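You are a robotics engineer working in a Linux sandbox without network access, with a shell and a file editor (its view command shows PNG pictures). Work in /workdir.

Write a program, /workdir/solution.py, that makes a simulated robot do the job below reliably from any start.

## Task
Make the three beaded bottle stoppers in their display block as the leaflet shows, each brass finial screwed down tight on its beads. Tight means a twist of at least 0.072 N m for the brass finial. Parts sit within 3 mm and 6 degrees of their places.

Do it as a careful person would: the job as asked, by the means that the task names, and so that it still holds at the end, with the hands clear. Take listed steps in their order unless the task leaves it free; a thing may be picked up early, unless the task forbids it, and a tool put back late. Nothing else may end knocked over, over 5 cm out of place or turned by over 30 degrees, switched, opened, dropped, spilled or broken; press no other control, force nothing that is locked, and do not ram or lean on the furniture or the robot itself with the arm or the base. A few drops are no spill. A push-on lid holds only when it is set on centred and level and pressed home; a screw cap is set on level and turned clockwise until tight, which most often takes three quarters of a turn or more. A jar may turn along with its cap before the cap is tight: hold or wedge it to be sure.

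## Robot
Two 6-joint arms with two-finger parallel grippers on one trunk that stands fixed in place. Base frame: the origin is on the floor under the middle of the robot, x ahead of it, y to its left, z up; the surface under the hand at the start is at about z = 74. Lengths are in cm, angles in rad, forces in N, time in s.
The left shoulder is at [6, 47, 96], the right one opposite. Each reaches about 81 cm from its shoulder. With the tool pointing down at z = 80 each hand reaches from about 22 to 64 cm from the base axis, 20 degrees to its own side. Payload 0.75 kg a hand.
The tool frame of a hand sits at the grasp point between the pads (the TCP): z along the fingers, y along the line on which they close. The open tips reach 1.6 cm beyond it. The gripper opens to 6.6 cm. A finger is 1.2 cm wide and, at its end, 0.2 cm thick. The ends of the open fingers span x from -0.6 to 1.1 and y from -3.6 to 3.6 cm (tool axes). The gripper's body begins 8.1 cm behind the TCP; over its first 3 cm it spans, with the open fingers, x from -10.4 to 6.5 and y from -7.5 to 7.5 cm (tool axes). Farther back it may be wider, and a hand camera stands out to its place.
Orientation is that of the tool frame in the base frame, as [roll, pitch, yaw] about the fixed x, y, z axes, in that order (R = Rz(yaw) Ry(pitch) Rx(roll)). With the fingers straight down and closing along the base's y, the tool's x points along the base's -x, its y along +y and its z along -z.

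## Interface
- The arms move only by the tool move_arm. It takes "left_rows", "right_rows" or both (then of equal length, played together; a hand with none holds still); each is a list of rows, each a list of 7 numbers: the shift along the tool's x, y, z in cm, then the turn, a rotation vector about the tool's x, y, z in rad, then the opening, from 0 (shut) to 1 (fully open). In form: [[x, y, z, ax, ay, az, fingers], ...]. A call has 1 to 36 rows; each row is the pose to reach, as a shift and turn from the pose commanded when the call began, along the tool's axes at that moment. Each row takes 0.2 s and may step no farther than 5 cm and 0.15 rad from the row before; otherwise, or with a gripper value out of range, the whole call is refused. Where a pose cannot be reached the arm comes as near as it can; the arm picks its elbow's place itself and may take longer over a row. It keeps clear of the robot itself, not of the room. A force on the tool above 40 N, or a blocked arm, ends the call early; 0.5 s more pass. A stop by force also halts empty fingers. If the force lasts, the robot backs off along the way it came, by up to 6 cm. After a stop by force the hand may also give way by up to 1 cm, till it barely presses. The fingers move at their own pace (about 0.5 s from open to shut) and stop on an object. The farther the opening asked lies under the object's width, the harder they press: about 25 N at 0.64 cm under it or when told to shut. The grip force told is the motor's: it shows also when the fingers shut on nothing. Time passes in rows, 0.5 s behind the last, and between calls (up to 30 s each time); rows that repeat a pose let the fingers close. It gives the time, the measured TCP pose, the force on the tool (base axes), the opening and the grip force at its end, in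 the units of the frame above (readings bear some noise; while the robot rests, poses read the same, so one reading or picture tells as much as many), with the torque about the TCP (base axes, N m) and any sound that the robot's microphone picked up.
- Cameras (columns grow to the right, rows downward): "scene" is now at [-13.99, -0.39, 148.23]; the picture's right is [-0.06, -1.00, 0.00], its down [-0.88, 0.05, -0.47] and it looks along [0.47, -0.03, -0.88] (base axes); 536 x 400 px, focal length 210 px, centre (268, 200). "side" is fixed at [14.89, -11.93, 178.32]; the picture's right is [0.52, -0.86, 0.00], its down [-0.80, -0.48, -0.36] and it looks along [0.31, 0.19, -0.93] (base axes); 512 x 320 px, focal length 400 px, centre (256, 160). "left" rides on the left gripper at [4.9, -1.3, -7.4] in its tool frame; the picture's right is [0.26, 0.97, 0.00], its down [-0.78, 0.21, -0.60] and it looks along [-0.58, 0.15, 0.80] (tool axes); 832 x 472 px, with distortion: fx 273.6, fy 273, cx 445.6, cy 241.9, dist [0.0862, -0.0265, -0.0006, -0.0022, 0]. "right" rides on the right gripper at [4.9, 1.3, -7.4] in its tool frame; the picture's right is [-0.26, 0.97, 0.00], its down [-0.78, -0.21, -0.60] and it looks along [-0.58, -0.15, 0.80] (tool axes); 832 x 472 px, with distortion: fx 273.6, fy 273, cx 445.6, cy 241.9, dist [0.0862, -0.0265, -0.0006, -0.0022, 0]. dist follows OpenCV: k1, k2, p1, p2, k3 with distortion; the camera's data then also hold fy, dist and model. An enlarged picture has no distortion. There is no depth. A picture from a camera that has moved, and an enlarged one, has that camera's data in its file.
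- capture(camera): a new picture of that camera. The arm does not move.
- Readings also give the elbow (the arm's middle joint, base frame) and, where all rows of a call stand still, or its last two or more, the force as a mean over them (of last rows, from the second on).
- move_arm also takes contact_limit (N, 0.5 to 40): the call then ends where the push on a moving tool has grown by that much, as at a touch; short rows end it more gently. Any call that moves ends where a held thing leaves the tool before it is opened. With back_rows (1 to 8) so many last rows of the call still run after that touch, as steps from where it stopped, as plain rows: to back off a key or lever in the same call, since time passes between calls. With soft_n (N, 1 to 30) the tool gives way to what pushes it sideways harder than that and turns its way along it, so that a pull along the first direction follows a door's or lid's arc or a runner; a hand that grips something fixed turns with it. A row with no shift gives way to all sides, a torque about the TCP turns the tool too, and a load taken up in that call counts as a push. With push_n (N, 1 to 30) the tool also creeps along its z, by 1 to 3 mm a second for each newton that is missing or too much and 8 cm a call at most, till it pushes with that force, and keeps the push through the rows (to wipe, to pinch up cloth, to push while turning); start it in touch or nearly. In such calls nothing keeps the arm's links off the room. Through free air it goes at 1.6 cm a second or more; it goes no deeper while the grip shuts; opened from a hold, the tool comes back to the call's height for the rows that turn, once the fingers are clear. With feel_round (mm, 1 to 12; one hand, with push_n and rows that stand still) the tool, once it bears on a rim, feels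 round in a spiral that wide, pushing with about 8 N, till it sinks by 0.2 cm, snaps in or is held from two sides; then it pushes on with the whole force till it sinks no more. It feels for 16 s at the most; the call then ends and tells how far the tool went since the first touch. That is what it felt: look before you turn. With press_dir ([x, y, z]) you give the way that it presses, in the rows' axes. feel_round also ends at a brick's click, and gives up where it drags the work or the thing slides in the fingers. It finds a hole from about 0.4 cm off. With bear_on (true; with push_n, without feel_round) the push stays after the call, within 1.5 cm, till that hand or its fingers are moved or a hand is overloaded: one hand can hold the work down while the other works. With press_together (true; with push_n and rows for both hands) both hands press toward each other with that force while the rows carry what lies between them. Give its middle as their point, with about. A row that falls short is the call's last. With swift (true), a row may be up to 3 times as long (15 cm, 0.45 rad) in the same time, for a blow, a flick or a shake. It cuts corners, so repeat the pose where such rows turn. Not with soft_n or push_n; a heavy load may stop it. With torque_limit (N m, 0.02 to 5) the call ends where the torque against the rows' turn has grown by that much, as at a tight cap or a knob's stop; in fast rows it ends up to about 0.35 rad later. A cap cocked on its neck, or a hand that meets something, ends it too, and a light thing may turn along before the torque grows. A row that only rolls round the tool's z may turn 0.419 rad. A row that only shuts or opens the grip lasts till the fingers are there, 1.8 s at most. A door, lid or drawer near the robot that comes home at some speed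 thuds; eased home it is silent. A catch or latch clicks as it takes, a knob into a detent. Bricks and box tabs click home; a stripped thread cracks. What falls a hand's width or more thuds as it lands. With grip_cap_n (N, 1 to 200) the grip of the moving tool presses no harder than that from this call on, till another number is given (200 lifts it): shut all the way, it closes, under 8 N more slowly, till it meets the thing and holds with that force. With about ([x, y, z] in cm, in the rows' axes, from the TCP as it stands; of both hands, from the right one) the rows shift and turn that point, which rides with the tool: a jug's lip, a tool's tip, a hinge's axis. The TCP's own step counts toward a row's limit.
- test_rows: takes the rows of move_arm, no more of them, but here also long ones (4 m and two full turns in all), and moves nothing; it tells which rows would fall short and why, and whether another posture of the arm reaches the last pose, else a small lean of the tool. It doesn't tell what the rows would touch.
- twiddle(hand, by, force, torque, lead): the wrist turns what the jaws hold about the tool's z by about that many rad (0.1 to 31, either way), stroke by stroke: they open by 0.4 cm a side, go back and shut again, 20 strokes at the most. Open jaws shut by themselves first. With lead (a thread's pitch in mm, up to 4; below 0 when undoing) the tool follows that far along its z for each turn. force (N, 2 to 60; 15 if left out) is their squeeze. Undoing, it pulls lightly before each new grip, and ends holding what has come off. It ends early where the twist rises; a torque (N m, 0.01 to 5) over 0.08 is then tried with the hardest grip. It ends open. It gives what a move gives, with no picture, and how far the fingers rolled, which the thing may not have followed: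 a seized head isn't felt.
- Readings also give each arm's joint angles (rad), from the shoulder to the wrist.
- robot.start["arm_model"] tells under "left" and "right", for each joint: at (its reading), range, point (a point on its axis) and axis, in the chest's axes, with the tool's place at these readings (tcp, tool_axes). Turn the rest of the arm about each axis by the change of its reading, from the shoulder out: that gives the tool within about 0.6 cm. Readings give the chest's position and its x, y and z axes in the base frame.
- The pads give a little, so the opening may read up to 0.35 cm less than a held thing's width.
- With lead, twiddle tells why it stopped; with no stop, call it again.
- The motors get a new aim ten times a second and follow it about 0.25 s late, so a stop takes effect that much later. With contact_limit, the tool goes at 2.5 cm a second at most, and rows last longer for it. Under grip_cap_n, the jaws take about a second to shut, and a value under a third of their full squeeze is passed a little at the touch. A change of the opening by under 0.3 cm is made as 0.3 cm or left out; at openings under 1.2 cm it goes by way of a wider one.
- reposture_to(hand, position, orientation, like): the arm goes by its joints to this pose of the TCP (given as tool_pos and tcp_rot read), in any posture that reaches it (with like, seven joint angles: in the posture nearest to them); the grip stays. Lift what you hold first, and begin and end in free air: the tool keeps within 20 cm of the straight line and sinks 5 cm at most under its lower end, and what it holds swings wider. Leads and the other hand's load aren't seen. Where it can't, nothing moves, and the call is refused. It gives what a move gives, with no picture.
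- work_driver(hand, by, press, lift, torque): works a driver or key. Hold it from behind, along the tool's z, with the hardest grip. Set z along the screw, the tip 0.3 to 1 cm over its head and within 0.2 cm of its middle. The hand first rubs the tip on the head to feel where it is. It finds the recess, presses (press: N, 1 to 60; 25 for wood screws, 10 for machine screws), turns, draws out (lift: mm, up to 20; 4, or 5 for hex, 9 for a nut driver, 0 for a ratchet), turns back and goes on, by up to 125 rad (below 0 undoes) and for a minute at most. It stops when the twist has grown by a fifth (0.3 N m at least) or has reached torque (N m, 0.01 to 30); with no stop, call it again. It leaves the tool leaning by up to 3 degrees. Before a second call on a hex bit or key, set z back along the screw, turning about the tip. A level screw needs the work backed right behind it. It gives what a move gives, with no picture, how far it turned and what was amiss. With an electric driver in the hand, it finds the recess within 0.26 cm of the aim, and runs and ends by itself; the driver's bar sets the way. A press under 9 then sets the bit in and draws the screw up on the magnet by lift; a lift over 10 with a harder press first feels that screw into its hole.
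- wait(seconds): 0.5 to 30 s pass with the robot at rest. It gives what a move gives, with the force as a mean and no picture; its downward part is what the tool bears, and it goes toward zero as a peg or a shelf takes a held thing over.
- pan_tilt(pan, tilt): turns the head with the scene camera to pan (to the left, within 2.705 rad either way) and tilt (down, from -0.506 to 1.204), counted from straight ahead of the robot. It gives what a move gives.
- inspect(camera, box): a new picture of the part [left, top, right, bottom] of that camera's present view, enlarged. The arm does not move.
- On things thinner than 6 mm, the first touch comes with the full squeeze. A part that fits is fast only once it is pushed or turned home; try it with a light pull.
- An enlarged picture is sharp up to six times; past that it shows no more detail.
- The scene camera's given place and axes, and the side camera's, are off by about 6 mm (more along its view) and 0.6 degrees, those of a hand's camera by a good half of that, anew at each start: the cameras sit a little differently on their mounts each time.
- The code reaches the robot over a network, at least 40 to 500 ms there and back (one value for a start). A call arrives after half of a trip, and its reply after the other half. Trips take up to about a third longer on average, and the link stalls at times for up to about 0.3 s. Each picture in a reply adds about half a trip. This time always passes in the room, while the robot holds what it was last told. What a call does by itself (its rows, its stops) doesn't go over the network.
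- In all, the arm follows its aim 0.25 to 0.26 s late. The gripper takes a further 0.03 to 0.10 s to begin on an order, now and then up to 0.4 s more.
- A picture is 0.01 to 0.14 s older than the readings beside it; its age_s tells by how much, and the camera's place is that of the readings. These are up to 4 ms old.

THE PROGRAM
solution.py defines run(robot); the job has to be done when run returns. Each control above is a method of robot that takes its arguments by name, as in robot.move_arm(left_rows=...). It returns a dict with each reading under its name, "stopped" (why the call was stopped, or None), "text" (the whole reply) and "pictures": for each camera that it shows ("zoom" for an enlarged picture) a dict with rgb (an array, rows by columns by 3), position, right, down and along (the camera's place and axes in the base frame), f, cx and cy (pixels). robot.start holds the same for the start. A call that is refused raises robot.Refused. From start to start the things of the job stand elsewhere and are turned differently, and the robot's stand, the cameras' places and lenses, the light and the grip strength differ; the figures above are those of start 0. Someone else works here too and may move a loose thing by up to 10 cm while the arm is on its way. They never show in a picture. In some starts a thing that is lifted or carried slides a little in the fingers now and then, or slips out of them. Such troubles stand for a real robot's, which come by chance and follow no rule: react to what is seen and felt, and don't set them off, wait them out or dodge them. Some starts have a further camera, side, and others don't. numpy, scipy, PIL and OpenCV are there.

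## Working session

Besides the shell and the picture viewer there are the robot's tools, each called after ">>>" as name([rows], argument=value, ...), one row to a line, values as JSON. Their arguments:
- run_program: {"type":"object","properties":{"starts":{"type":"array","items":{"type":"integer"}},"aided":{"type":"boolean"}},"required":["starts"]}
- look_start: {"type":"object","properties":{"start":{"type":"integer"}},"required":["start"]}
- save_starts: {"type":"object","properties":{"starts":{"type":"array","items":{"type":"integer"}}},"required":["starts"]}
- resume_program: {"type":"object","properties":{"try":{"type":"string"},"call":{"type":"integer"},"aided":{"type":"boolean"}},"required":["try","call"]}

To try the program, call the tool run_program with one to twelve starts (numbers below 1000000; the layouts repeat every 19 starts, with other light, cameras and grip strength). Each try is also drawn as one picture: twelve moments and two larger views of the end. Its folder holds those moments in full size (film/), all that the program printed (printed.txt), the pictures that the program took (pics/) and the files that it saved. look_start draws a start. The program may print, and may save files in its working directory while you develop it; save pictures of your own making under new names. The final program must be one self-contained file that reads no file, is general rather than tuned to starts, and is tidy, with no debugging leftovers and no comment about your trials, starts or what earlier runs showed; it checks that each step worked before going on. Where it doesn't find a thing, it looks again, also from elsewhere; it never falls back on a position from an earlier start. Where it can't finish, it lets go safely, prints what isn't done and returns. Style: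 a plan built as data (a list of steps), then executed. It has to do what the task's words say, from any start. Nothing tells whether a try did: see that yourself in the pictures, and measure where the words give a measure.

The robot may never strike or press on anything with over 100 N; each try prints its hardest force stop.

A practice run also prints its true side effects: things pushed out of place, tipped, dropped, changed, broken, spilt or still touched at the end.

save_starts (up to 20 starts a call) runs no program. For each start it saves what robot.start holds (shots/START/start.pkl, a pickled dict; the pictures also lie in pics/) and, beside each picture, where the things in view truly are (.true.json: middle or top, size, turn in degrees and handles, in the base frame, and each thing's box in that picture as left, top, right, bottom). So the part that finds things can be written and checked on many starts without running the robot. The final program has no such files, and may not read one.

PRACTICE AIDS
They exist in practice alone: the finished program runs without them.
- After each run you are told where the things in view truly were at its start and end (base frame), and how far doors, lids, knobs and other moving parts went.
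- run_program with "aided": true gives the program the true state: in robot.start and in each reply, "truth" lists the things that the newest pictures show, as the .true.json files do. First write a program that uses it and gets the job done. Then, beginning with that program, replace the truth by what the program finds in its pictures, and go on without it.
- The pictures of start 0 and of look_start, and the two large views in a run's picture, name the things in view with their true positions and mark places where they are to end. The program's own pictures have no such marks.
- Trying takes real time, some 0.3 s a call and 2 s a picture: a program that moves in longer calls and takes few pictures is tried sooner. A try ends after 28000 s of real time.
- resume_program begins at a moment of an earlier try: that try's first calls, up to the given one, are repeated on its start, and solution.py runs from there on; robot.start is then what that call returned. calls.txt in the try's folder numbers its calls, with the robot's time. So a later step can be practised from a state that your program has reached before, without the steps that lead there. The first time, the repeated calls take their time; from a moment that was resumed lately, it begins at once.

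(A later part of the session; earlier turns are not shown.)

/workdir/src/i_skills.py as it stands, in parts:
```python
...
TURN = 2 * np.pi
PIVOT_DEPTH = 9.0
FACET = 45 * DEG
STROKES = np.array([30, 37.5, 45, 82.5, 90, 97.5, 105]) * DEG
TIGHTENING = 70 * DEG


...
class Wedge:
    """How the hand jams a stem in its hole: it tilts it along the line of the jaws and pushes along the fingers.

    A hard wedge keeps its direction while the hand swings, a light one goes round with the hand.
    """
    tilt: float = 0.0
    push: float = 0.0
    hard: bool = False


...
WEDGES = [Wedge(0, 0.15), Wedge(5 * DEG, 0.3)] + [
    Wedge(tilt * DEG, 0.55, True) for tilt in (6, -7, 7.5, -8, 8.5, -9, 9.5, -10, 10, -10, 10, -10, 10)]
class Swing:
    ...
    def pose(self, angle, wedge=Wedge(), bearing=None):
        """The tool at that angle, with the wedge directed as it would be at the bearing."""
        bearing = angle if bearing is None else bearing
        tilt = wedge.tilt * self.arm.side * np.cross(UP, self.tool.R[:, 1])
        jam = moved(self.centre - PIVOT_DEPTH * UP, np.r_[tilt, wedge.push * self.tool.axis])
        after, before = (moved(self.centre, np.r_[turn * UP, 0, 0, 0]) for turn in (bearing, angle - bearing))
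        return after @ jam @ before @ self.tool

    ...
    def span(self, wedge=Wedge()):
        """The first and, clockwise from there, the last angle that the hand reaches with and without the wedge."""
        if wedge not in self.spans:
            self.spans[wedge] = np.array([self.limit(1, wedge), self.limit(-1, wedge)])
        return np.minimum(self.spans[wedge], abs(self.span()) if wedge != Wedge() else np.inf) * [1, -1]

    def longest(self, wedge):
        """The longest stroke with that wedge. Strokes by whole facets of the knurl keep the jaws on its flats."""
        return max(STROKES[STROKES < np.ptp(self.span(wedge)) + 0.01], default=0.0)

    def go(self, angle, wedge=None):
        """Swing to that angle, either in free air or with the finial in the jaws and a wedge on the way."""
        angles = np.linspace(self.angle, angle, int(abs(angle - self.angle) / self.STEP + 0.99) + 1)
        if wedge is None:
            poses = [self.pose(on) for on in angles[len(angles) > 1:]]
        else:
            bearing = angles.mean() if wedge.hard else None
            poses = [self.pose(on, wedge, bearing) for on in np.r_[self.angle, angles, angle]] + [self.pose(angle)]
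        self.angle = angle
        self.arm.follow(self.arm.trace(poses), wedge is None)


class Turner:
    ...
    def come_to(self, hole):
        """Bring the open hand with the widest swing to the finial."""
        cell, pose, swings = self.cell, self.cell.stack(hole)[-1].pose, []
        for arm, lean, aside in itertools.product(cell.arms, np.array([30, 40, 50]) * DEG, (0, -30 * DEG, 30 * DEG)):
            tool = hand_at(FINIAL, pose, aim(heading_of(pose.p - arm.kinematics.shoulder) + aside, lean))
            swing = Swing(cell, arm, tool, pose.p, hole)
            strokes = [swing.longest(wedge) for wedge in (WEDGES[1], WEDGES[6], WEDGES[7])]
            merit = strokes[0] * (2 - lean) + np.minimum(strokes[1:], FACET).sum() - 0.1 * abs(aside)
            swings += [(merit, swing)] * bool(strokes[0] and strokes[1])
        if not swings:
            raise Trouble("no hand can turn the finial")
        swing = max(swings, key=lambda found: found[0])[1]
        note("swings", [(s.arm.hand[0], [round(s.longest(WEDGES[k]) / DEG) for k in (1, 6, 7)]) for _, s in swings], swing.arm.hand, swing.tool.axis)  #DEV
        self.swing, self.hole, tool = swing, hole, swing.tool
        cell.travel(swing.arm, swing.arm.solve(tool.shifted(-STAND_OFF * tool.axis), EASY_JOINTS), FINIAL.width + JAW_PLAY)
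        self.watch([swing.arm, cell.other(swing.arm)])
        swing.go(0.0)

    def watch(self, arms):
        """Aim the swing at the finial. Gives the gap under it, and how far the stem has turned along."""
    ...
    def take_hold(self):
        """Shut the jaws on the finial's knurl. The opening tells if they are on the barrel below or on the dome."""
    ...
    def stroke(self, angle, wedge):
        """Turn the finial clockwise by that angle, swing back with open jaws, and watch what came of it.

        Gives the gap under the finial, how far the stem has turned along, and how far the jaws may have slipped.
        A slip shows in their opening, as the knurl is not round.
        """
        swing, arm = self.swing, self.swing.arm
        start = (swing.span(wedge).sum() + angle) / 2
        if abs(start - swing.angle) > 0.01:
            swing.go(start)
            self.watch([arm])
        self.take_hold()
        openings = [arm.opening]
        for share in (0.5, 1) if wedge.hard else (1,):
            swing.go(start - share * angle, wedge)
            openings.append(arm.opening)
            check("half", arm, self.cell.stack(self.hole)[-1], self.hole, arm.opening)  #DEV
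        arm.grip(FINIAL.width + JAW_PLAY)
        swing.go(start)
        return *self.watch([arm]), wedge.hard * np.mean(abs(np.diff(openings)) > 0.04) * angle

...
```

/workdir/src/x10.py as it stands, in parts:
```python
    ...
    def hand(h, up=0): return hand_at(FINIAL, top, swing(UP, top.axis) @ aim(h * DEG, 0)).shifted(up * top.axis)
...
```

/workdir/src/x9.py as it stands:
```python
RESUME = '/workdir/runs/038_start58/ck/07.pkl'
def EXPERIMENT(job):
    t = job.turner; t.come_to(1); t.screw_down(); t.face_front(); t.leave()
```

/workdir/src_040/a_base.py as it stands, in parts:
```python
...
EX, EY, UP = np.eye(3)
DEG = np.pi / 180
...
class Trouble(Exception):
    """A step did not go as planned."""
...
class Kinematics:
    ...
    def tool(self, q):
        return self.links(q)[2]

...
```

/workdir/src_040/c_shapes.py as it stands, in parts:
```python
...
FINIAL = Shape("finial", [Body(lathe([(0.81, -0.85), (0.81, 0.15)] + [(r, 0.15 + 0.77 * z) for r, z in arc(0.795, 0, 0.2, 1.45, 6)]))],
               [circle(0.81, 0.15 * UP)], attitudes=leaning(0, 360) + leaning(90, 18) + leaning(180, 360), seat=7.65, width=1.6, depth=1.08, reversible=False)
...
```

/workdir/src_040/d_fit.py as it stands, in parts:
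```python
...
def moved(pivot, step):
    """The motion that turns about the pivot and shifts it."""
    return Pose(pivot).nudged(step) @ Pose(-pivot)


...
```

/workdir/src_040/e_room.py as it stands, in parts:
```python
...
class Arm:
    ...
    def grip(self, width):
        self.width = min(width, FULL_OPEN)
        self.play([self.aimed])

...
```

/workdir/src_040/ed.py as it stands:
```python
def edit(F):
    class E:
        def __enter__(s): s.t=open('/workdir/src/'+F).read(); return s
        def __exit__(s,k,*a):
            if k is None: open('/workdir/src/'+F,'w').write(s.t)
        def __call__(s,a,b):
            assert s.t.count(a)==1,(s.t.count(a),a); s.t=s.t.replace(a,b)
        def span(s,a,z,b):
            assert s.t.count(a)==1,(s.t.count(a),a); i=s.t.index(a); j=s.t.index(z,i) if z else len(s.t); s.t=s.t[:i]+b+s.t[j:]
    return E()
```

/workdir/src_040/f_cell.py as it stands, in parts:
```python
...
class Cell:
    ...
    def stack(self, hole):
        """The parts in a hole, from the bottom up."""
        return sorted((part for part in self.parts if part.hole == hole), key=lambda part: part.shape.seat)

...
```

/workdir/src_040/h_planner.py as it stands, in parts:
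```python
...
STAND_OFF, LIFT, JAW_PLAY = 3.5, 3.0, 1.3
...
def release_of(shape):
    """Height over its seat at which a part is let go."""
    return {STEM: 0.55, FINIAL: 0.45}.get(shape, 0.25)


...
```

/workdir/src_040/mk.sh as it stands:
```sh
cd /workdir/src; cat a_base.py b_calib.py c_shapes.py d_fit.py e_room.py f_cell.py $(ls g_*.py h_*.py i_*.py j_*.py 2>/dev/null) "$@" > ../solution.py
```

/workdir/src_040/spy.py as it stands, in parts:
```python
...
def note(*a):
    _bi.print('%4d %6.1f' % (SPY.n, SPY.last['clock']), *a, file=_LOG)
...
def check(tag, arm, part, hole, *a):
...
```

```bash
cd /workdir; cat src/t44.py; grep -h ' M ' runs/043_start58/log.txt | cut -c1-300 | head -40
```

```text
import re,sys,glob,numpy as np
wrap=lambda a,p=360:(a+p/2)%p-p/2
for run in sys.argv[1:]:
  for d in sorted(glob.glob('/workdir/runs/'+run+'*')):
    print('##',d.split('/')[-1]); last=None; net=0; o=[]; fin=False
    for l in open(d+'/log.txt'):
        if '====' in l:
            if 'screw' not in l:
                if o: print('  ',' '.join(o[-9:]),'| end',round(net))
                o=[]; last=None; net=0
            fin='finial' in l
        m=re.search(r'true (\[.*?\]) yaw (\S+) tilt (\S+) stem (\[.*?\]) yaw (\S+)',l)
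        if m and fin:
            f,s=float(m[2]),float(m[5])
            if ' miss ' in l: net=0
            elif last: net-=wrap(f-s-last[0]+last[1]); fo=-wrap(s-last[1])
            last=f,s
        m=re.search(r'stroke (\d+) stage (\d+)',l)
        if m: o.append('%s/%d:%d(s%s)'%(m[1],fo,net,m[2]))
    if o: print('  ',' '.join(o[-9:]),'| end',round(net))
 382  753.5 M 1  | gain 2 stem 0 | 2185/17/1.49/t1,1 2185/17/1.49/t1,1 2186/17/1.43/t1,1 2186/17/1.46/t1,1 2186/17/1.49/t1,1 2187/17/1.49/t1,1 2187/17/2.88/t1,1 | T 0.12 0.22 0.19 0.16 F [-5.4, 2.4, 0.9] lag [-0.19 -0.26 -0.47  0.    0.04 -0.02] [[52.1, 10.9, 77.3]]
 391  766.6 M 1  | gain 1 stem 0 | 2187/17/1.49/t1,1 2187/17/1.49/t0,0 2187/17/1.43/t0,1 2187/17/1.46/t1,1 2188/17/1.49/t1,1 2188/17/1.49/t1,1 2188/17/2.88/t0,0 | T 0.11 0.25 0.28 0.15 F [-7.2, 2.7, 0.2] lag [-0.38 -0.3  -0.36  0.15  0.13  0.05] [[52.1, 10.9, 77.3]]
 400  779.5 M 1  | gain 1 stem 0 | 2189/16/1.49/t1,1 2189/16/1.49/t1,1 2189/16/1.43/t1,1 2189/16/1.46/t1,1 2190/16/1.49/t1,1 2190/16/1.49/t1,1 2190/16/2.88/t1,1 | T 0.12 0.21 0.26 0.16 F [-6.6, 2.3, -0.3] lag [-0.15 -0.16 -0.58  0.06  0.04  0.02] [[52.1, 10.9, 77.3]]
 409  792.6 M 1  | gain 1 stem 0 | 2190/16/1.49/t0,0 2190/16/1.49/t0,0 2190/16/1.46/t0,0 2190/16/1.43/t0,0 2191/16/1.49/t0,0 2191/16/1.49/t0,0 2191/16/2.88/t0,0 | T 0.12 0.24 0.22 0.16 F [-6.0, 1.9, 0.8] lag [-0.3  -0.22 -0.53  0.1   0.16 -0.02] [[52.1, 10.9, 77.3]]
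 420  807.2 M -1  | gain -1 stem -1 | 2191/16/1.49/t1,1 2191/16/1.49/t1,1 2190/16/1.49/t0,0 2190/16/1.46/t0,0 2190/15/1.43/t0,0 2190/15/1.49/t0,0 2190/15/2.88/t0,0 | T -0.14 -0.10 -0.18 -0.15 F [3.9, -1.9, 0.2] lag [-0.12  0.13  0.87  0.06  0.07  0.  ] [[52.1, 10.9, 77.3]]
 429  820.3 M -1  | gain -2 stem 0 | 2190/15/1.49/t0,0 2190/15/1.49/t0,0 2189/15/1.49/t0,0 2189/15/1.46/t0,0 2189/15/1.43/t0,0 2188/15/1.49/t0,0 2188/15/2.88/t0,0 | T -0.17 -0.09 -0.24 -0.18 F [4.0, -2.0, -0.2] lag [ 0.06  0.2   1.23  0.03  0.1  -0.01] [[52.1, 10.9, 77.3]]
 438  833.2 M -1  | gain -11 stem 0 | 2188/15/1.49/t1,1 2188/15/1.49/t1,1 2187/15/1.49/t0,0 2187/15/1.46/t0,0 2186/15/1.43/t0,0 2177/15/1.43/t0,0 2177/15/2.94/t0,0 | T -0.19 -0.13 -0.16 -0.15 F [4.9, -2.1, -0.5] lag [-0.19  0.    0.63  0.01  0.13 -0.04] [[52.1, 10.9, 77.3]]
 447  846.0 M -1  | gain -44 stem 0 | 2177/15/1.43/t1,1 2177/15/1.43/t1,1 2167/15/1.43/t1,1 2155/15/1.43/t1,1 2144/15/1.43/t1,1 2133/15/1.43/t1,1 2133/15/2.94/t1,1 | T -0.19 -0.13 -0.08 -0.07 F [3.0, -2.0, 0.0] lag [-0.18 -0.14  0.2   0.02  0.02 -0.05] [[52.1, 10.9, 77.3]]
 456  859.2 M -1  | gain -45 stem 0 | 2132/15/1.43/t0,0 2132/15/1.43/t0,0 2121/15/1.43/t0,0 2110/15/1.43/t0,0 2099/15/1.43/t0,0 2088/15/1.43/t1,1 2087/15/2.94/t0,0 | T -0.09 -0.08 -0.08 -0.08 F [2.6, -0.6, -0.1] lag [-0.13 -0.34  0.32  0.03  0.03 -0.06] [[52.1, 10.9, 77.3]]
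 465  872.5 M -1  | gain -46 stem 0 | 2087/15/1.43/t0,0 2087/15/1.43/t0,0 2076/15/1.43/t0,0 2065/15/1.43/t0,0 2053/15/1.43/t1,1 2042/15/1.43/t1,1 2041/15/2.94/t0,0 | T -0.05 -0.09 -0.07 -0.06 F [1.1, -0.7, 1.3] lag [ 0.26 -0.3   0.14  0.08 -0.01 -0.03] [[52.1, 10.9, 77.3]]
 474  884.5 M 1  | gain 45 stem 0 | 2040/15/1.43/t1,1 2040/15/1.43/t1,1 2051/15/1.43/t1,1 2063/15/1.43/t1,1 2074/15/1.43/t1,1 2085/15/1.43/t1,1 2085/15/2.94/t1,1 | T 0.08 0.04 0.04 0.08 F [-5.6, 2.5, -0.2] lag [ 0.25  0.11 -0.01  0.01  0.07 -0.07] [[52.2, 10.9, 77.3]]
 485  900.1 M 1  | gain 45 stem 0 | 2085/15/1.43/t1,1 2085/15/1.43/t1,1 2096/15/1.43/t1,1 2107/15/1.43/t1,1 2119/15/1.43/t1,1 2130/15/1.43/t1,1 2130/15/2.94/t1,1 | T 0.07 0.05 0.10 0.06 F [-6.1, 2.2, 0.3] lag [ 0.19  0.12  0.16 -0.    0.07 -0.13] [[52.2, 10.9, 77.3]]
 495  914.5 M 1  | gain 44 stem 0 | 2130/15/1.43/t0,0 2130/15/1.43/t0,0 2141/15/1.43/t0,0 2152/15/1.43/t0,0 2163/15/1.43/t0,0 2174/15/1.43/t1,1 2174/15/2.94/t0,0 | T 0.05 0.10 0.11 0.21 F [-7.6, 2.9, 0.4] lag [-0.32 -0.32 -0.36  0.02  0.03  0.06] [[52.2, 10.9, 77.3]]
 519  961.4 M rig 2174/-5/1.43/t1,1 2164/-5/1.43/t1,1 2153/-5/1.43/t1,1 2141/-5/1.43/t1,1 2130/-5/1.43/t1,1 | T -0.10 -0.07 -0.05 -0.02
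 528  974.4 M rig 2130/-5/1.43/t1,1 2119/-5/1.43/t1,1 2108/-5/1.43/t1,1 2096/-5/1.43/t1,1 2085/-5/1.43/t1,1 | T -0.03 -0.03 -0.02 -0.03
 535  985.0 M rig 2085/-5/1.43/t1,1 2074/-5/1.43/t1,1 2063/-5/1.43/t1,1 2051/-5/1.43/t0,0 2040/-5/1.43/t0,0 | T 0.01 0.01 0.02 0.01
 542  995.5 M rig 2040/-5/1.43/t1,1 2029/-5/1.43/t1,1 2018/-5/1.43/t1,1 2007/-5/1.43/t1,1 1995/-5/1.43/t1,1 | T 0.00 -0.02 0.01 0.03
 549 1004.5 M rig 1995/-5/1.43/t1,1 2006/-5/1.43/t1,1 2018/-5/1.43/t1,1 2029/-5/1.43/t1,1 2040/-5/1.43/t1,1 | T 0.03 0.05 0.06 0.03
 557 1016.5 M rig 2040/-5/1.43/t1,1 2051/-5/1.43/t1,1 2062/-5/1.43/t1,1 2073/-5/1.43/t1,1 2085/-5/1.43/t1,1 | T 0.00 0.01 0.05 -0.02
 565 1028.3 M rig 2085/-5/1.43/t1,1 2096/-5/1.43/t1,1 2107/-5/1.43/t1,1 2118/-5/1.43/t1,1 2130/-5/1.43/t1,1 | T 0.03 0.01 0.00 0.05
 573 1040.1 M rig 2130/-5/1.43/t1,1 2140/-5/1.43/t1,1 2151/-5/1.43/t1,1 2163/-5/1.43/t1,1 2173/-5/1.43/t1,1 | T 0.03 0.07 0.07 0.16
 581 1052.0 M rig 2173/-5/1.43/t2,2 2181/-5/1.46/t2,2 2186/-5/1.46/t2,2 2186/-5/1.49/t2,2 2187/-5/1.49/t2,1 | T 0.18 0.20 0.12 0.09
 589 1063.8 M rig 2187/-5/1.49/t2,2 2187/-5/1.43/t2,2 2187/-5/1.46/t2,2 2188/-5/1.49/t2,2 2188/-5/1.49/t2,2 | T 0.14 0.20 0.18 0.08
 596 1073.2 M rig 2188/-5/1.49/t2,2 2188/-5/1.49/t1,1 2187/-5/1.46/t1,1 2187/-5/1.43/t1,1 2180/-5/1.43/t1,1 | T -0.14 -0.05 -0.10 -0.15
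 605 1086.3 M rig 2180/-5/1.46/t1,1 2170/-5/1.46/t1,1 2158/-5/1.46/t1,1 2147/-5/1.46/t1,1 2136/-5/1.46/t1,1 | T -0.11 -0.05 -0.01 -0.07
 613 1098.4 M rig 2136/-5/1.43/t1,1 2125/-5/1.43/t1,1 2113/-5/1.43/t1,1 2101/-5/1.43/t1,1 2090/-5/1.43/t1,1 | T -0.03 -0.01 -0.04 -0.05
```

```bash
cd /workdir/src; python3 t44.py 038 | cut -c1-260; grep -n "def screw_down" -A32 ../src_040/i_skills.py | head -60; grep -n "^WEDGES" -B3 -A6 ../src_040/i_skills.py
```

```text
## 038_start57
   90/24:2053(s2) 45/-2:2101(s2) 45/0:2147(s2) 45/4:2165(s2) 45/23:2179(s3) 45/20:2181(s4) 45/-4:2217(s4) 45/2:2256(s4) 45/11:2288(s4) | end 2288
   105/-1:1940(s1) 105/-4:2048(s1) 105/-3:2143(s1) 105/58:2172(s2) 45/24:2175(s3) 45/-3:2211(s3) 45/3:2252(s3) 45/21:2253(s4) 45/0:2279(s4) | end 2279
   105/0:2059(s1) 105/4:2164(s1) 105/86:2172(s2) 45/3:2219(s2) 45/46:2219(s3) 45/0:2268(s3) 45/45:2267(s4) 45/0:2314(s4) 45/1:2359(s4) | end 2359
## 038_start58
   105/1:1955(s1) 105/0:2061(s1) 105/1:2154(s1) 105/53:2182(s2) 45/17:2182(s3) 45/21:2184(s4) 45/0:2184(s4) 45/2:2184(s4) 45/0:2186(s4) | end 2186
   105/3:1966(s1) 105/0:2073(s1) 105/2:2169(s1) 105/74:2180(s2) 45/18:2180(s3) 45/20:2182(s4) 45/2:2182(s4) 45/2:2183(s4) 45/17:2183(s5) | end 2184
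   98/-2:2110(s1) 98/26:2167(s2) 45/24:2185(s3) 45/22:2186(s4) 45/22:2186(s5) 45/22:2186(s6) 45/23:2187(s7) 45/21:2187(s8) 45/25:2187(s9) | end 2187
## 038_start60
   45/1:2057(s2) 45/-2:2104(s2) 45/1:2148(s2) 45/6:2174(s2) 45/20:2179(s3) 45/0:2209(s3) 45/20:2210(s4) 45/-3:2249(s4) 45/2:2283(s4) | end 2283
   105/1:1888(s1) 105/-4:1993(s1) 105/-3:2097(s1) 105/15:2167(s2) 45/25:2174(s3) 45/17:2186(s4) 45/8:2189(s4) 45/2:2203(s4) 45/14:2216(s5) | end 2216
   105/0:2042(s1) 105/4:2147(s1) 105/77:2171(s2) 45/38:2172(s3) 45/21:2173(s4) 45/23:2177(s5) 45/16:2178(s6) 45/30:2179(s7) 45/-2:2233(s7) | end 2233
## 038_start63
   45/0:2020(s1) 45/1:2064(s1) 45/1:2107(s1) 45/3:2149(s1) 45/29:2164(s2) 45/39:2169(s3) 45/-1:2215(s3) 45/-1:2261(s3) 45/2:2304(s3) | end 2305
   45/-1:2146(s1) 45/39:2152(s2) 45/9:2176(s2) 45/36:2177(s3) 45/15:2178(s4) 45/7:2216(s4) 45/24:2225(s5) 45/20:2225(s6) 45/1:2226(s6) | end 2225
   98/1:2025(s1) 98/1:2119(s1) 98/35:2161(s2) 45/21:2168(s3) 45/18:2177(s4) 45/16:2177(s5) 45/18:2188(s6) 45/6:2232(s6) 45/1:2276(s6) | end 2275
## 038_start64
   90/1:2076(s1) 90/2:2164(s1) 90/72:2179(s2) 45/21:2180(s3) 45/-4:2229(s3) 45/22:2229(s4) 45/24:2229(s5) 45/19:2229(s6) 45/4:2229(s6) | end 2229
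   105/7:2084(s1) 105/14:2162(s2) 45/27:2177(s3) 45/22:2176(s4) 45/24:2180(s5) 45/18:2181(s6) 45/26:2181(s7) 45/19:2182(s8) 45/26:2183(s9) | end 2183
   105/90:2164(s2) 45/35:2176(s3) 45/37:2182(s4) 45/40:2182(s5) 45/20:2182(s6) 45/42:2184(s7) 45/10:2203(s7) 45/19:2235(s8) 45/20:2235(s9) | end 2234
## 038_start65
   90/1:2099(s1) 90/20:2169(s2) 45/-1:2213(s2) 45/27:2212(s3) 45/26:2213(s4) 45/19:2213(s5) 45/-3:2258(s5) 45/32:2258(s6) 45/0:2306(s6) | end 2306
   105/1:2093(s1) 105/25:2170(s2) 45/45:2171(s3) 45/27:2180(s4) 45/14:2191(s5) 45/28:2191(s6) 45/20:2191(s7) 45/24:2192(s8) 45/19:2199(s9) | end 2200
   105/6:2169(s1) 105/96:2170(s2) 45/34:2183(s3) 45/47:2184(s4) 45/46:2186(s5) 45/28:2188(s6) 45/-3:2244(s6) 45/4:2287(s6) 45/2:2331(s6) | end 2330
## 038_start66
   105/0:2025(s1) 105/1:2132(s1) 105/66:2170(s2) 45/45:2171(s3) 45/15:2171(s4) 45/37:2177(s5) 45/-1:2224(s5) 45/42:2224(s6) 45/1:2270(s6) | end 2270
   105/0:2021(s1) 105/2:2128(s1) 105/50:2175(s2) 45/20:2175(s3) 45/0:2204(s3) 45/20:2204(s4) 45/24:2205(s5) 45/18:2212(s6) 45/0:2213(s6) | end 2212
   105/66:2160(s2) 45/35:2172(s3) 45/40:2174(s4) 45/16:2174(s5) 45/29:2178(s6) 45/10:2179(s6) 45/26:2195(s7) 45/34:2196(s8) 45/14:2196(s9) | end 2196
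## 038_start72
   45/-1:2095(s1) 45/3:2137(s1) 45/18:2164(s2) 45/23:2181(s3) 45/41:2183(s4) 45/-1:2231(s4) 45/25:2231(s5) 45/-2:2257(s5) 45/0:2301(s5) | end 2301
   105/-1:2100(s1) 105/37:2164(s2) 45/35:2173(s3) 45/35:2182(s4) 45/38:2184(s5) 45/-3:2236(s5) 45/40:2236(s6) 45/29:2236(s7) 45/-4:2268(s7) | end 2268
## 038_start74
   45/-1:2113(s2) 45/-1:2159(s2) 45/3:2201(s2) 45/3:2242(s2) 45/0:2287(s2) 45/-1:2332(s2) 45/5:2372(s2) 45/4:2413(s2) 45/34:2423(s3) | end 2424
   105/50:2185(s2) 45/39:2186(s3) 45/30:2186(s4) 45/19:2191(s5) 45/22:2192(s6) 45/18:2200(s7) 45/3:2230(s7) 45/22:2231(s8) 45/-1:2257(s8) | end 2257
486:    def screw_down(self):
487-        """Turn the finial until it is down on the beads and the hardest wedge no longer holds the stem."""
488-        strokes = STROKES[STROKES < self.swing.first - self.swing.last + 0.01]
489-        stage, left, gap = 0, WEDGES[0].allowance, release_of(FINIAL)
490-        for _ in range(int(9 * TURN / strokes[-1]) + 25):
491-            angle = strokes[-1] if stage < 2 or gap > 0.25 else strokes[:3][-1]
492-            gap, followed = self.stroke(angle, WEDGES[stage])
493-            left -= (angle - followed) * (gap < 0.2)
494-            stage += followed > 13 * DEG
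495-            note("  stroke", round(angle / DEG), "stage", stage, "left", round(left / DEG))  #DEV
496-            if stage == len(WEDGES) or left <= 0:
497-                break
498-            left = min(left, WEDGES[stage].allowance)
499-        if gap > 0.3 or (stage < len(WEDGES) and left > 0):
500-            raise Trouble("the finial does not come down on the beads")
501-
502-    def face_front(self):
503-        """Turn the whole stopper until it shows the faces that the leaflet shows."""
504-        swing, (stem, cube) = self.swing, self.cell.stack(self.hole)[:2]
505-        for _ in range(8):
506-            self.watch([swing.arm, self.cell.other(swing.arm)])
507-            collar_turn, cube_turn = (heading_of(self.cell.block.R.T @ part.pose.R[:, 0]) for part in (stem, cube))
508-            angles = (cube_turn + 14 * DEG) % (TURN / 4) - 14 * DEG + np.array([0, TURN / 4])
509-            angle = min(angles, key=lambda turn: abs(wrap(collar_turn - turn - TURN / 12, TURN / 6)) + 0.05 * turn)
510-            note("  front", round(collar_turn / DEG), round(cube_turn / DEG), round(angle / DEG))  #DEV
511-            if abs(angle) < 3.5 * DEG:
512-                return
513-            self.stroke(min(angle, swing.first - swing.last), Wedge())
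514-
515-    def leave(self):
516-        self.swing.go(0.0)
517-        tool = self.swing.tool
518-        self.swing.arm.line(tool.shifted(-STAND_OFF * tool.axis))
375-
376-# Whenever the stem turns along with the finial, the next wedge takes over. From the fourth on, they hold it
377-# against more than the twist that counts as tight.
378:WEDGES = [Wedge(0, 0.15), Wedge(5 * DEG, 0.3), Wedge(6.5 * DEG, 0.5, 2 * TURN), Wedge(7.5 * DEG, 0.6, 130 * DEG),
379-          Wedge(8.5 * DEG, 0.6)] + 4 * [Wedge(9 * DEG, 0.65)]
380-
381-
382-class Swing:
383-    """A leaning hand that goes round the upright axis of a stopper, from the first angle clockwise to the last."""
384-
```

```bash
cd /workdir/src; cp -r /workdir/src /workdir/src_043; python3 - <<'EOF'
exec(open('/workdir/src/ed.py').read())
with edit('i_skills.py') as e:
    e('TIGHTENING = 70 * DEG\n', 'STALLS = 4\n')
    e.span('    """How the hand jams a stem in its hole', 'class Swing:', '''    """How the hand jams a stem in its hole: it tilts and shifts along the line of the jaws and pushes along the fingers.

    A wedge with a shift is a hard one. It keeps its direction while the hand swings, a light one goes round with the hand.
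    """
    tilt: float = 0.0
    push: float = 0.0
    shift: float = 0.0


# The hard wedges hold a stem against more than the twist that counts as tight. They change sides, so the block stays put.
LIGHT_WEDGES = [Wedge(0, 0.15), Wedge(5 * DEG, 0.3)]
HARD_WEDGES = [Wedge(side * 5.5 * DEG, 0.5, side * shift) for shift in (1.1, 1.4) for side in (1, -1)]


''')
    e('''        tilt = wedge.tilt * self.arm.side * np.cross(UP, self.tool.R[:, 1])
        jam = moved(self.centre - PIVOT_DEPTH * UP, np.r_[tilt, wedge.push * self.tool.axis])
''', '''        across = self.arm.side * self.tool.R[:, 1]
        jam = moved(self.centre - PIVOT_DEPTH * UP,
                    np.r_[wedge.tilt * np.cross(UP, across), wedge.push * self.tool.axis + wedge.shift * across])
''')
    e('bearing = angles.mean() if wedge.hard else None', 'bearing = angles.mean() if wedge.shift else None')
    e('''            strokes = [swing.longest(wedge) for wedge in (WEDGES[1], WEDGES[6], WEDGES[7])]
            merit = strokes[0] * (2 - lean) + np.minimum(strokes[1:], FACET).sum() - 0.1 * abs(aside)
            swings += [(merit, swing)] * bool(strokes[0] and strokes[1])
''', '''            light, hard = swing.longest(LIGHT_WEDGES[-1]), [min(swing.longest(wedge), FACET) for wedge in HARD_WEDGES[2:]]
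            if light and any(hard):
                swings.append((light * (2 - lean) + sum(hard) + all(hard) - 0.1 * abs(aside), swing))
''')
    e('[round(s.longest(WEDGES[k]) / DEG) for k in (1, 6, 7)]', '[round(s.longest(w) / DEG) for w in LIGHT_WEDGES[1:] + HARD_WEDGES[2:]]')
    e.span('        Gives the gap under the finial, how far the stem has turned along, and how far the jaws may', '    def face_front', '''        Gives the gap under the finial and whether it stalled: the stem turned along, or the jaws slipped round the
        knurl, which forces them apart.
        """
        swing, arm = self.swing, self.swing.arm
        start = (swing.span(wedge).sum() + angle) / 2
        if abs(start - swing.angle) > 0.01:
            swing.go(start)
            self.watch([arm])
        self.take_hold()
        openings = [arm.opening]
        for share in (1 / 3, 2 / 3, 1) if wedge.shift and angle <= FACET else (1,):
            swing.go(start - share * angle, wedge)
            openings.append(arm.opening)
            check("half", arm, self.cell.stack(self.hole)[-1], self.hole, arm.opening)  #DEV
        arm.grip(FINIAL.width + JAW_PLAY)
        swing.go(start)
        gap, followed = self.watch([arm])
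        slipped = wedge.shift and max(openings - np.minimum.accumulate(openings)) > 0.04
        note("  stroke", round(angle / DEG), "stage", (LIGHT_WEDGES + HARD_WEDGES + [Wedge()]).index(wedge), "followed", round(followed / DEG), "slipped", bool(slipped), openings)  #DEV
        return gap, followed > 13 * DEG or slipped

    def screw_down(self):
        """Turn the finial down onto the beads, and on until it stalls time after time against the hard wedges."""
        swing, gap, stalls, spare = self.swing, release_of(FINIAL), 0, 4.5 * TURN
        light = [wedge for wedge in LIGHT_WEDGES if swing.longest(wedge)]
        hard = itertools.cycle([wedge for wedge in HARD_WEDGES if swing.longest(wedge)])
        for _ in range(int(9 * TURN / swing.longest(light[-1])) + 45):
            wedge = light[0] if light else next(hard)
            angle = min(swing.longest(wedge), FACET if wedge.shift and gap < 0.25 else np.inf)
            gap, stalled = self.stroke(angle, wedge)
            stalls = stalls + 1 if stalled and wedge.shift else 0
            spare -= angle * (gap < 0.2 and not stalled)
            light = light[stalled:]
            if stalls == STALLS or spare < 0:
                if gap < 0.3:
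                    return
                break
        raise Trouble("the finial does not come down on the beads")

''')
EOF
grep -n "WEDGES\|\.hard" *.py | grep -v "^t\|^x" ; sh mk.sh spy.py x9.py; cd ..; python3 -c "import solution"
```

```text
i_skills.py:379:LIGHT_WEDGES = [Wedge(0, 0.15), Wedge(5 * DEG, 0.3)]
i_skills.py:380:HARD_WEDGES = [Wedge(side * 5.5 * DEG, 0.5, side * shift) for shift in (1.1, 1.4) for side in (1, -1)]
i_skills.py:447:            light, hard = swing.longest(LIGHT_WEDGES[-1]), [min(swing.longest(wedge), FACET) for wedge in HARD_WEDGES[2:]]
i_skills.py:453:        note("swings", [(s.arm.hand[0], [round(s.longest(w) / DEG) for w in LIGHT_WEDGES[1:] + HARD_WEDGES[2:]]) for _, s in swings], swing.arm.hand, swing.tool.axis)  #DEV
i_skills.py:511:        note("  stroke", round(angle / DEG), "stage", (LIGHT_WEDGES + HARD_WEDGES + [Wedge()]).index(wedge), "followed", round(followed / DEG), "slipped", bool(slipped), openings)  #DEV
i_skills.py:517:        light = [wedge for wedge in LIGHT_WEDGES if swing.longest(wedge)]
i_skills.py:518:        hard = itertools.cycle([wedge for wedge in HARD_WEDGES if swing.longest(wedge)])
```

```bash
cd /workdir/src; python3 - <<'EOF'
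exec(open('/workdir/src/ed.py').read())
with edit('i_skills.py') as e:
    e('slipped = wedge.shift and max(', 'slipped = wedge.shift != 0 and max(')
    e('            light = light[stalled:]\n', '            if stalled and light:\n                light.pop(0)\n')
EOF
sh mk.sh spy.py x9.py; cd ..; python3 -c "import solution"; cat src/t15.py
```

```text
exec(open('/workdir/src/env.py').read())
from mock import Mock
DESIGN=[['teal cube','white round','pink barrel'],['purple cube','yellow round','teal barrel'],['pink cube','blue round','white barrel']]
def truth_cell(s):
    T=truth(s); b=[t for t in T if 'block' in t['name']][0]; parts=[]
    for t in T:
        S=shape_of(t['name'])
        if S in(BLOCK,BOARD): continue
        P=tpose(t); P=Pose(P.p,about(2,(t['yaw']+90)*DEG)@about(1,t['tilt']*DEG)); parts.append(Part(S,'steel' if S is STEM else t['name'].split()[0],rested(S,P,.15)))
    cell=Cell(Mock(s,globals()),parts); cell.block=Pose(np.array(b['centre'])+2.1*UP); cell.board=Pose(cell.block.p+[-6.5,0,-4.2])
    cell.leaflet=Pose(cell.block.p+[11.3 if s%19!=1 else 10.5,-4,-5.4],about(1,30*DEG)); cell.fixtures=[(REST,p.pose) for p in parts if p.shape is STEM]
    for a in cell.arms: a.reposture(cell.parking(a))
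    return cell
def show(way): return ' '.join('%s%s(%d,%d)'%(r.arm.hand[0].upper() if i%2==0 else '>','' if i%2==0 or r.final else '@%.0f,%.0f'%tuple(r.part.p[:2]),round(np.degrees(heading_of(r.tool.R[:,1])-np.pi/2)+540)%360-180,round(np.degrees(r.lean))) for i,r in enumerate(way))
if __name__=='__main__':
  ORDER=eval(os.environ.get('ORDER','(1,0,2)'))
  for s in map(int,sys.argv[1:]):
    cell=truth_cell(s); out=[]; tot=0; t0=time.time(); moves=0
    for h in ORDER:
        for name in ['steel stem']+DESIGN[h]+['brass finial']:
            C=[p for p in cell.parts if str(p)==name and p.hole is None]
            if not C: continue
            R=[(*Planner(cell,p,h).best(),p) for p in C]; c,w,p=min(R,key=lambda r:r[0])
            if w is None: out.append(f'  NONE {name} h{h} {p.pose.p}'); p.pose=Pose(cell.seat(p.shape,h)); p.hole=h; continue
            if c>1.7: out.append(f'  {name} h{h} {p.pose.p[:2].round()} {c:.1f} {show(w)}')
            tot+=c; moves+=len(w)//2; p.pose=w[-1].part.raised(-release_of(p.shape)); p.hole=h
    print(s,cell.block.p[:2],'cost %.1f moves %d time %.0f'%(tot,moves,time.time()-t0)); print('\n'.join(out))
```

>>> resume_program(try="038_start58", call=358, aided=true)

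```text
start 58: the program ran to its end; ended at 905 s after 117 calls; force stops 0; side effects: none; picture: runs/044_start58/film.png
truly, at the start (base frame, cm): stopper stem middle [52.1, -8.0, 76.5], turned -90.0 degrees; teal cube bead middle [55.6, 47.0, 76.1], turned 34.0 degrees; white round bead middle [43.2, 46.3, 76.1], turned -75.0 degrees; pink barrel bead middle [35.1, 13.1, 76.1], turned -33.0 degrees; stopper stem middle [52.1, -14.2, 76.5], turned -90.0 degrees; purple cube bead middle [51.5, 27.2, 76.1], turned -86.0 degrees; yellow round bead middle [59.0, 10.7, 76.1], turned -2.0 degrees; teal barrel bead middle [48.5, 46.5, 76.1], turned -120.0 degrees; stopper stem middle [52.1, -20.4, 76.5], turned -90.0 degrees; pink cube bead middle [60.4, 30.2, 76.1], turned 26.0 degrees; blue round bead middle [28.6, 53.3, 75.1], turned 125.0 degrees; white barrel bead middle [50.4, 33.8, 76.1], turned 13.0 degrees; brass finial middle [54.1, -25.9, 76.1], turned 45.0 degrees; brass finial middle [41.4, 6.2, 76.1], turned 14.0 degrees; brass finial middle [29.6, 12.0, 76.1], turned 93.0 degrees; beige project board middle [45.5, 11.0, 75.1], turned -90.0 degrees
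truly, at the end (base frame, cm): stopper stem middle [52.1, -8.0, 76.5], turned -90.0 degrees; teal cube bead middle [55.6, 47.0, 76.1], turned 34.0 degrees; white round bead middle [43.2, 46.3, 76.1], turned -76.0 degrees; pink barrel bead middle [35.1, 13.1, 76.1], turned -33.0 degrees; stopper stem middle [52.1, -14.2, 76.5], turned -90.0 degrees; purple cube bead middle [51.7, 10.9, 81.7], turned -88.0 degrees; yellow round bead middle [51.7, 10.9, 83.5], turned 1.0 degrees; teal barrel bead middle [51.6, 10.9, 85.3], turned -29.0 degrees; stopper stem middle [51.6, 10.9, 81.5], turned 6.0 degrees; pink cube bead middle [60.4, 30.2, 76.1], turned 25.0 degrees; blue round bead middle [28.6, 53.3, 75.1], turned 125.0 degrees; white barrel bead middle [50.4, 33.8, 76.1], turned 13.0 degrees; brass finial middle [54.1, -25.9, 76.1], turned 45.0 degrees; brass finial middle [51.6, 10.9, 87.0], turned 49.0 degrees; brass finial middle [29.6, 12.0, 76.1], turned 93.0 degrees; display block middle [51.7, 10.9, 77.3], turned -92.0 degrees
```

```bash
cd /workdir; grep -v "base\|part\|change\|turn " runs/044_start58/log.txt | cut -c1-200 | head -90
```

```text
 358  710.9 swings [('l', [105, 105, 105]), ('l', [105, 105, 105]), ('l', [105, 105, 105]), ('l', [105, 45, 45]), ('l', [105, 45, 45]), ('l', [105, 45, 45]), ('l', [45, 45, 45]), ('l', [45, 45, 45])] 
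 361  712.8    watch gap 0.08 followed 0 [0.16 0.02 0.19]  | true [52.1, 11.0, 87.0] yaw -129.0 tilt 0 stem [52.1, 11.0, 81.5] yaw -176.0 tilt 0
 364  718.2    watch gap 0.08 followed 0 [0.09 0.02 0.1 ]  | true [52.1, 11.0, 87.0] yaw -129.0 tilt 0 stem [52.1, 11.0, 81.5] yaw -176.0 tilt 0
 365  720.6    hold 1.49 0.03
 366  725.2    half 1.49  | true [52.0, 11.0, 87.1] yaw 125.0 tilt 0 stem [52.1, 11.0, 81.5] yaw 78.0 tilt 0
 369  730.2    watch gap 0.14 followed 106 [-0.04 -0.02  0.17]  | true [52.1, 11.0, 87.0] yaw 125.0 tilt 0 stem [52.1, 11.0, 81.5] yaw 78.0 tilt 0
 369  730.2   stroke 105 stage 0 followed 106 slipped False [1.49, 1.49]
 373  736.1    hold 1.43 -0.03
 374  740.7    half 1.49  | true [52.0, 10.8, 87.1] yaw 35.0 tilt 2 stem [52.1, 10.9, 81.5] yaw -12.0 tilt 2
 377  745.7    watch gap 0.16 followed 90 [ 0.02 -0.05  0.18]  | true [52.1, 11.0, 87.0] yaw 35.0 tilt 0 stem [52.1, 11.0, 81.5] yaw -13.0 tilt 0
 377  745.7   stroke 105 stage 1 followed 90 slipped False [1.43, 1.49]
 379  748.6    watch gap 0.17 followed 60 [ 0.12 -0.04  0.12]  | true [52.1, 11.0, 87.0] yaw 35.0 tilt 0 stem [52.1, 11.0, 81.5] yaw -13.0 tilt 0
 380  751.0    hold 1.49 0.03
 381  753.2    half 1.46  | true [52.2, 10.9, 87.1] yaw 33.0 tilt 1 stem [52.2, 10.9, 81.5] yaw -14.0 tilt 1
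 382  755.4    half 1.43  | true [52.0, 10.9, 87.1] yaw 28.0 tilt 1 stem [52.1, 11.0, 81.5] yaw -19.0 tilt 1
 383  757.6    half 1.43  | true [52.0, 10.9, 87.1] yaw 14.0 tilt 1 stem [52.1, 11.0, 81.5] yaw -33.0 tilt 1
 386  761.0    watch gap 0.14 followed 140 [0.06 0.02 0.16]  | true [52.1, 11.0, 87.0] yaw 14.0 tilt 0 stem [52.1, 11.0, 81.5] yaw -33.0 tilt 0
 386  761.0   stroke 45 stage 2 followed 140 slipped False [1.49, 1.46, 1.43, 1.43]
 388  763.3    watch gap 0.14 followed 0 [-0.    0.06  0.22]  | true [52.1, 11.0, 87.0] yaw 14.0 tilt 0 stem [52.1, 11.0, 81.5] yaw -33.0 tilt 0
 389  765.6    hold 1.46 0.0
 390  767.8    half 1.46  | true [52.1, 11.1, 87.1] yaw -2.0 tilt 1 stem [52.1, 11.0, 81.5] yaw -49.0 tilt 1
 391  770.0    half 1.46  | true [52.1, 11.1, 87.3] yaw -18.0 tilt 1 stem [52.1, 11.0, 81.7] yaw -64.0 tilt 1
 392  772.2    half 1.46  | true [51.9, 11.0, 87.0] yaw -34.0 tilt 0 stem [51.9, 11.0, 81.5] yaw -80.0 tilt 0
 395  775.6    watch gap 0.14 followed 48 [-0.08 -0.    0.13]  | true [51.9, 11.0, 87.0] yaw -34.0 tilt 0 stem [51.9, 11.0, 81.5] yaw -80.0 tilt 0
 395  775.6   stroke 45 stage 3 followed 48 slipped False [1.46, 1.46, 1.46, 1.46]
 397  777.9    watch gap 0.12 followed 1 [-0.08 -0.    0.17]  | true [51.9, 11.0, 87.0] yaw -34.0 tilt 0 stem [51.9, 11.0, 81.5] yaw -80.0 tilt 0
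 398  780.4    hold 1.43 -0.03
 399  782.6    half 1.43  | true [51.7, 10.9, 87.1] yaw -47.0 tilt 1 stem [51.9, 11.0, 81.5] yaw -93.0 tilt 1
 400  784.8    half 1.43  | true [51.8, 11.0, 87.1] yaw -61.0 tilt 1 stem [51.9, 11.0, 81.5] yaw -107.0 tilt 1
 401  787.0    half 1.46  | true [51.9, 11.0, 87.0] yaw -77.0 tilt 0 stem [51.9, 11.0, 81.5] yaw -122.0 tilt 0
 404  790.5    watch gap 0.10 followed 42 [-0.07  0.06  0.12]  | true [51.9, 11.0, 87.0] yaw -77.0 tilt 0 stem [51.9, 11.0, 81.5] yaw -123.0 tilt 0
 404  790.5   stroke 45 stage 4 followed 42 slipped False [1.43, 1.43, 1.43, 1.46]
 406  792.9    watch gap 0.10 followed 0 [-0.04  0.05  0.13]  | true [51.9, 11.0, 87.0] yaw -77.0 tilt 0 stem [51.9, 11.0, 81.5] yaw -123.0 tilt 0
 408  796.5    hold 1.46 0.0
 409  798.7    half 1.49  | true [51.9, 11.1, 87.1] yaw -85.0 tilt 1 stem [51.9, 11.0, 81.5] yaw -131.0 tilt 1
 410  800.9    half 1.49  | true [51.9, 11.1, 87.3] yaw -87.0 tilt 1 stem [51.9, 11.0, 81.7] yaw -132.0 tilt 1
 411  803.1    half 1.43  | true [52.0, 10.9, 87.1] yaw -88.0 tilt 0 stem [51.9, 10.9, 81.5] yaw -133.0 tilt 0
 414  806.5    watch gap 0.10 followed 11 [-0.07 -0.01  0.13]  | true [51.9, 10.9, 87.0] yaw -88.0 tilt 0 stem [51.9, 10.9, 81.5] yaw -133.0 tilt 0
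 414  806.5   stroke 45 stage 5 followed 11 slipped False [1.46, 1.49, 1.49, 1.43]
 416  808.9    watch gap 0.11 followed -0 [-0.13 -0.05  0.11]  | true [51.9, 10.9, 87.0] yaw -88.0 tilt 0 stem [51.9, 10.9, 81.5] yaw -133.0 tilt 0
 417  811.3    hold 1.46 0.0
 418  813.6    half 1.43  | true [51.8, 11.0, 87.1] yaw -97.0 tilt 1 stem [51.9, 11.0, 81.5] yaw -142.0 tilt 1
 419  815.8    half 1.43  | true [51.8, 11.0, 87.1] yaw -108.0 tilt 1 stem [51.9, 11.0, 81.5] yaw -154.0 tilt 1
 420  818.0    half 1.43  | true [51.8, 11.0, 87.1] yaw -122.0 tilt 1 stem [51.9, 11.0, 81.5] yaw -167.0 tilt 1
 423  821.5    watch gap 0.10 followed 33 [-0.08  0.03  0.13]  | true [51.9, 11.0, 87.0] yaw -122.0 tilt 0 stem [51.9, 11.0, 81.5] yaw -167.0 tilt 0
 423  821.5   stroke 45 stage 2 followed 33 slipped False [1.46, 1.43, 1.43, 1.43]
 425  823.8    watch gap 0.10 followed 1 [-0.13  0.04  0.19]  | true [51.9, 11.0, 87.0] yaw -122.0 tilt 0 stem [51.9, 11.0, 81.5] yaw -167.0 tilt 0
 427  827.5    hold 1.46 0.0
 428  829.7    half 1.49  | true [51.9, 11.1, 87.1] yaw -135.0 tilt 1 stem [51.9, 11.0, 81.5] yaw -180.0 tilt 1
 429  831.9    half 1.49  | true [51.9, 11.1, 87.2] yaw -151.0 tilt 1 stem [51.9, 11.0, 81.7] yaw 164.0 tilt 1
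 430  834.1    half 1.49  | true [51.9, 11.1, 87.1] yaw -156.0 tilt 0 stem [51.9, 11.0, 81.5] yaw 160.0 tilt 0
 433  837.3    watch gap 0.12 followed 33 [-0.16 -0.04  0.16]  | true [51.9, 10.9, 87.0] yaw -156.0 tilt 0 stem [51.9, 10.9, 81.5] yaw 160.0 tilt 0
 433  837.3   stroke 45 stage 3 followed 33 slipped False [1.46, 1.49, 1.49, 1.49]
 435  839.9    watch gap 0.12 followed 0 [-0.07 -0.08  0.13]  | true [51.9, 10.9, 87.0] yaw -156.0 tilt 0 stem [51.9, 10.9, 81.5] yaw 160.0 tilt 0
 437  843.5    hold 1.49 0.03
 438  845.7    half 1.49  | true [51.9, 10.9, 87.1] yaw -171.0 tilt 0 stem [51.9, 11.0, 81.5] yaw 144.0 tilt 0
 439  847.9    half 1.49  | true [51.9, 10.9, 87.0] yaw -176.0 tilt 0 stem [51.9, 11.0, 81.5] yaw 139.0 tilt 0
 440  850.1    half 1.46  | true [51.7, 11.1, 87.1] yaw -175.0 tilt 1 stem [51.9, 11.0, 81.5] yaw 140.0 tilt 1
 443  853.6    watch gap 0.11 followed 19 [-0.08  0.02  0.17]  | true [52.0, 11.0, 87.0] yaw -175.0 tilt 0 stem [52.0, 11.0, 81.5] yaw 140.0 tilt 0
 443  853.6   stroke 45 stage 4 followed 19 slipped False [1.49, 1.49, 1.49, 1.46]
 445  856.1    watch gap 0.11 followed -1 [-0.11  0.04  0.2 ]  | true [52.0, 11.0, 87.0] yaw -175.0 tilt 0 stem [52.0, 11.0, 81.5] yaw 140.0 tilt 0
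 446  858.5    hold 1.43 -0.03
 447  860.7    half 1.46  | true [51.9, 11.1, 87.1] yaw 173.0 tilt 1 stem [51.9, 11.0, 81.5] yaw 129.0 tilt 1
 448  863.0    half 1.46  | true [51.9, 11.1, 87.3] yaw 158.0 tilt 1 stem [51.9, 11.0, 81.8] yaw 114.0 tilt 1
 449  865.2    half 1.46  | true [51.7, 10.9, 87.0] yaw 142.0 tilt 0 stem [51.7, 10.9, 81.5] yaw 99.0 tilt 0
 452  868.6    watch gap 0.11 followed 42 [-0.24 -0.09  0.07]  | true [51.7, 10.9, 87.0] yaw 142.0 tilt 0 stem [51.7, 10.9, 81.5] yaw 98.0 tilt 0
 452  868.6   stroke 45 stage 5 followed 42 slipped False [1.43, 1.46, 1.46, 1.46]
 454  868.6    watch gap 0.08 followed -0 [-0.16 -0.09  0.04]  | true [51.7, 10.9, 87.0] yaw 142.0 tilt 0 stem [51.7, 10.9, 81.5] yaw 98.0 tilt 0
 454  868.6   front 9 7 97
 456  873.4    watch gap 0.08 followed -0 [-0.18 -0.02  0.01]  | true [51.7, 10.9, 87.0] yaw 142.0 tilt 0 stem [51.7, 10.9, 81.5] yaw 98.0 tilt 0
 457  875.9    hold 1.49 0.03
 458  880.3    half 1.49  | true [51.6, 10.9, 87.2] yaw 45.0 tilt 0 stem [51.6, 10.9, 81.6] yaw 1.0 tilt 0
 461  885.0    watch gap 0.08 followed 98 [-0.23 -0.01 -0.03]  | true [51.6, 10.9, 87.0] yaw 45.0 tilt 0 stem [51.6, 10.9, 81.5] yaw 1.0 tilt 0
 461  885.0   stroke 97 stage 6 followed 98 slipped False [1.49, 1.49]
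 463  885.0    watch gap 0.08 followed -0 [-0.3  -0.05  0.03]  | true [51.6, 10.9, 87.0] yaw 45.0 tilt 0 stem [51.6, 10.9, 81.5] yaw 1.0 tilt 0
 463  885.0   front -149 -5 -5
 465  890.7    watch gap 0.10 followed 1 [-0.37 -0.05  0.17]  | true [51.6, 10.9, 87.0] yaw 45.0 tilt 0 stem [51.6, 10.9, 81.5] yaw 1.0 tilt 0
 467  894.3    hold 1.49 0.03
 468  896.3    half 1.49  | true [51.6, 11.0, 87.1] yaw 49.0 tilt 0 stem [51.6, 10.9, 81.5] yaw 6.0 tilt 0
 471  898.7    watch gap 0.11 followed -3 [-0.41 -0.    0.21]  | true [51.6, 10.9, 87.0] yaw 49.0 tilt 0 stem [51.6, 10.9, 81.5] yaw 6.0 tilt 0
 471  898.7   stroke -5 stage 6 followed -3 slipped False [1.49, 1.49]
 473  898.7    watch gap 0.11 followed 1 [ 0.05 -0.22  0.34]  | true [51.6, 10.9, 87.0] yaw 49.0 tilt 0 stem [51.6, 10.9, 81.5] yaw 6.0 tilt 0
 473  898.7   front 92 3 3
```

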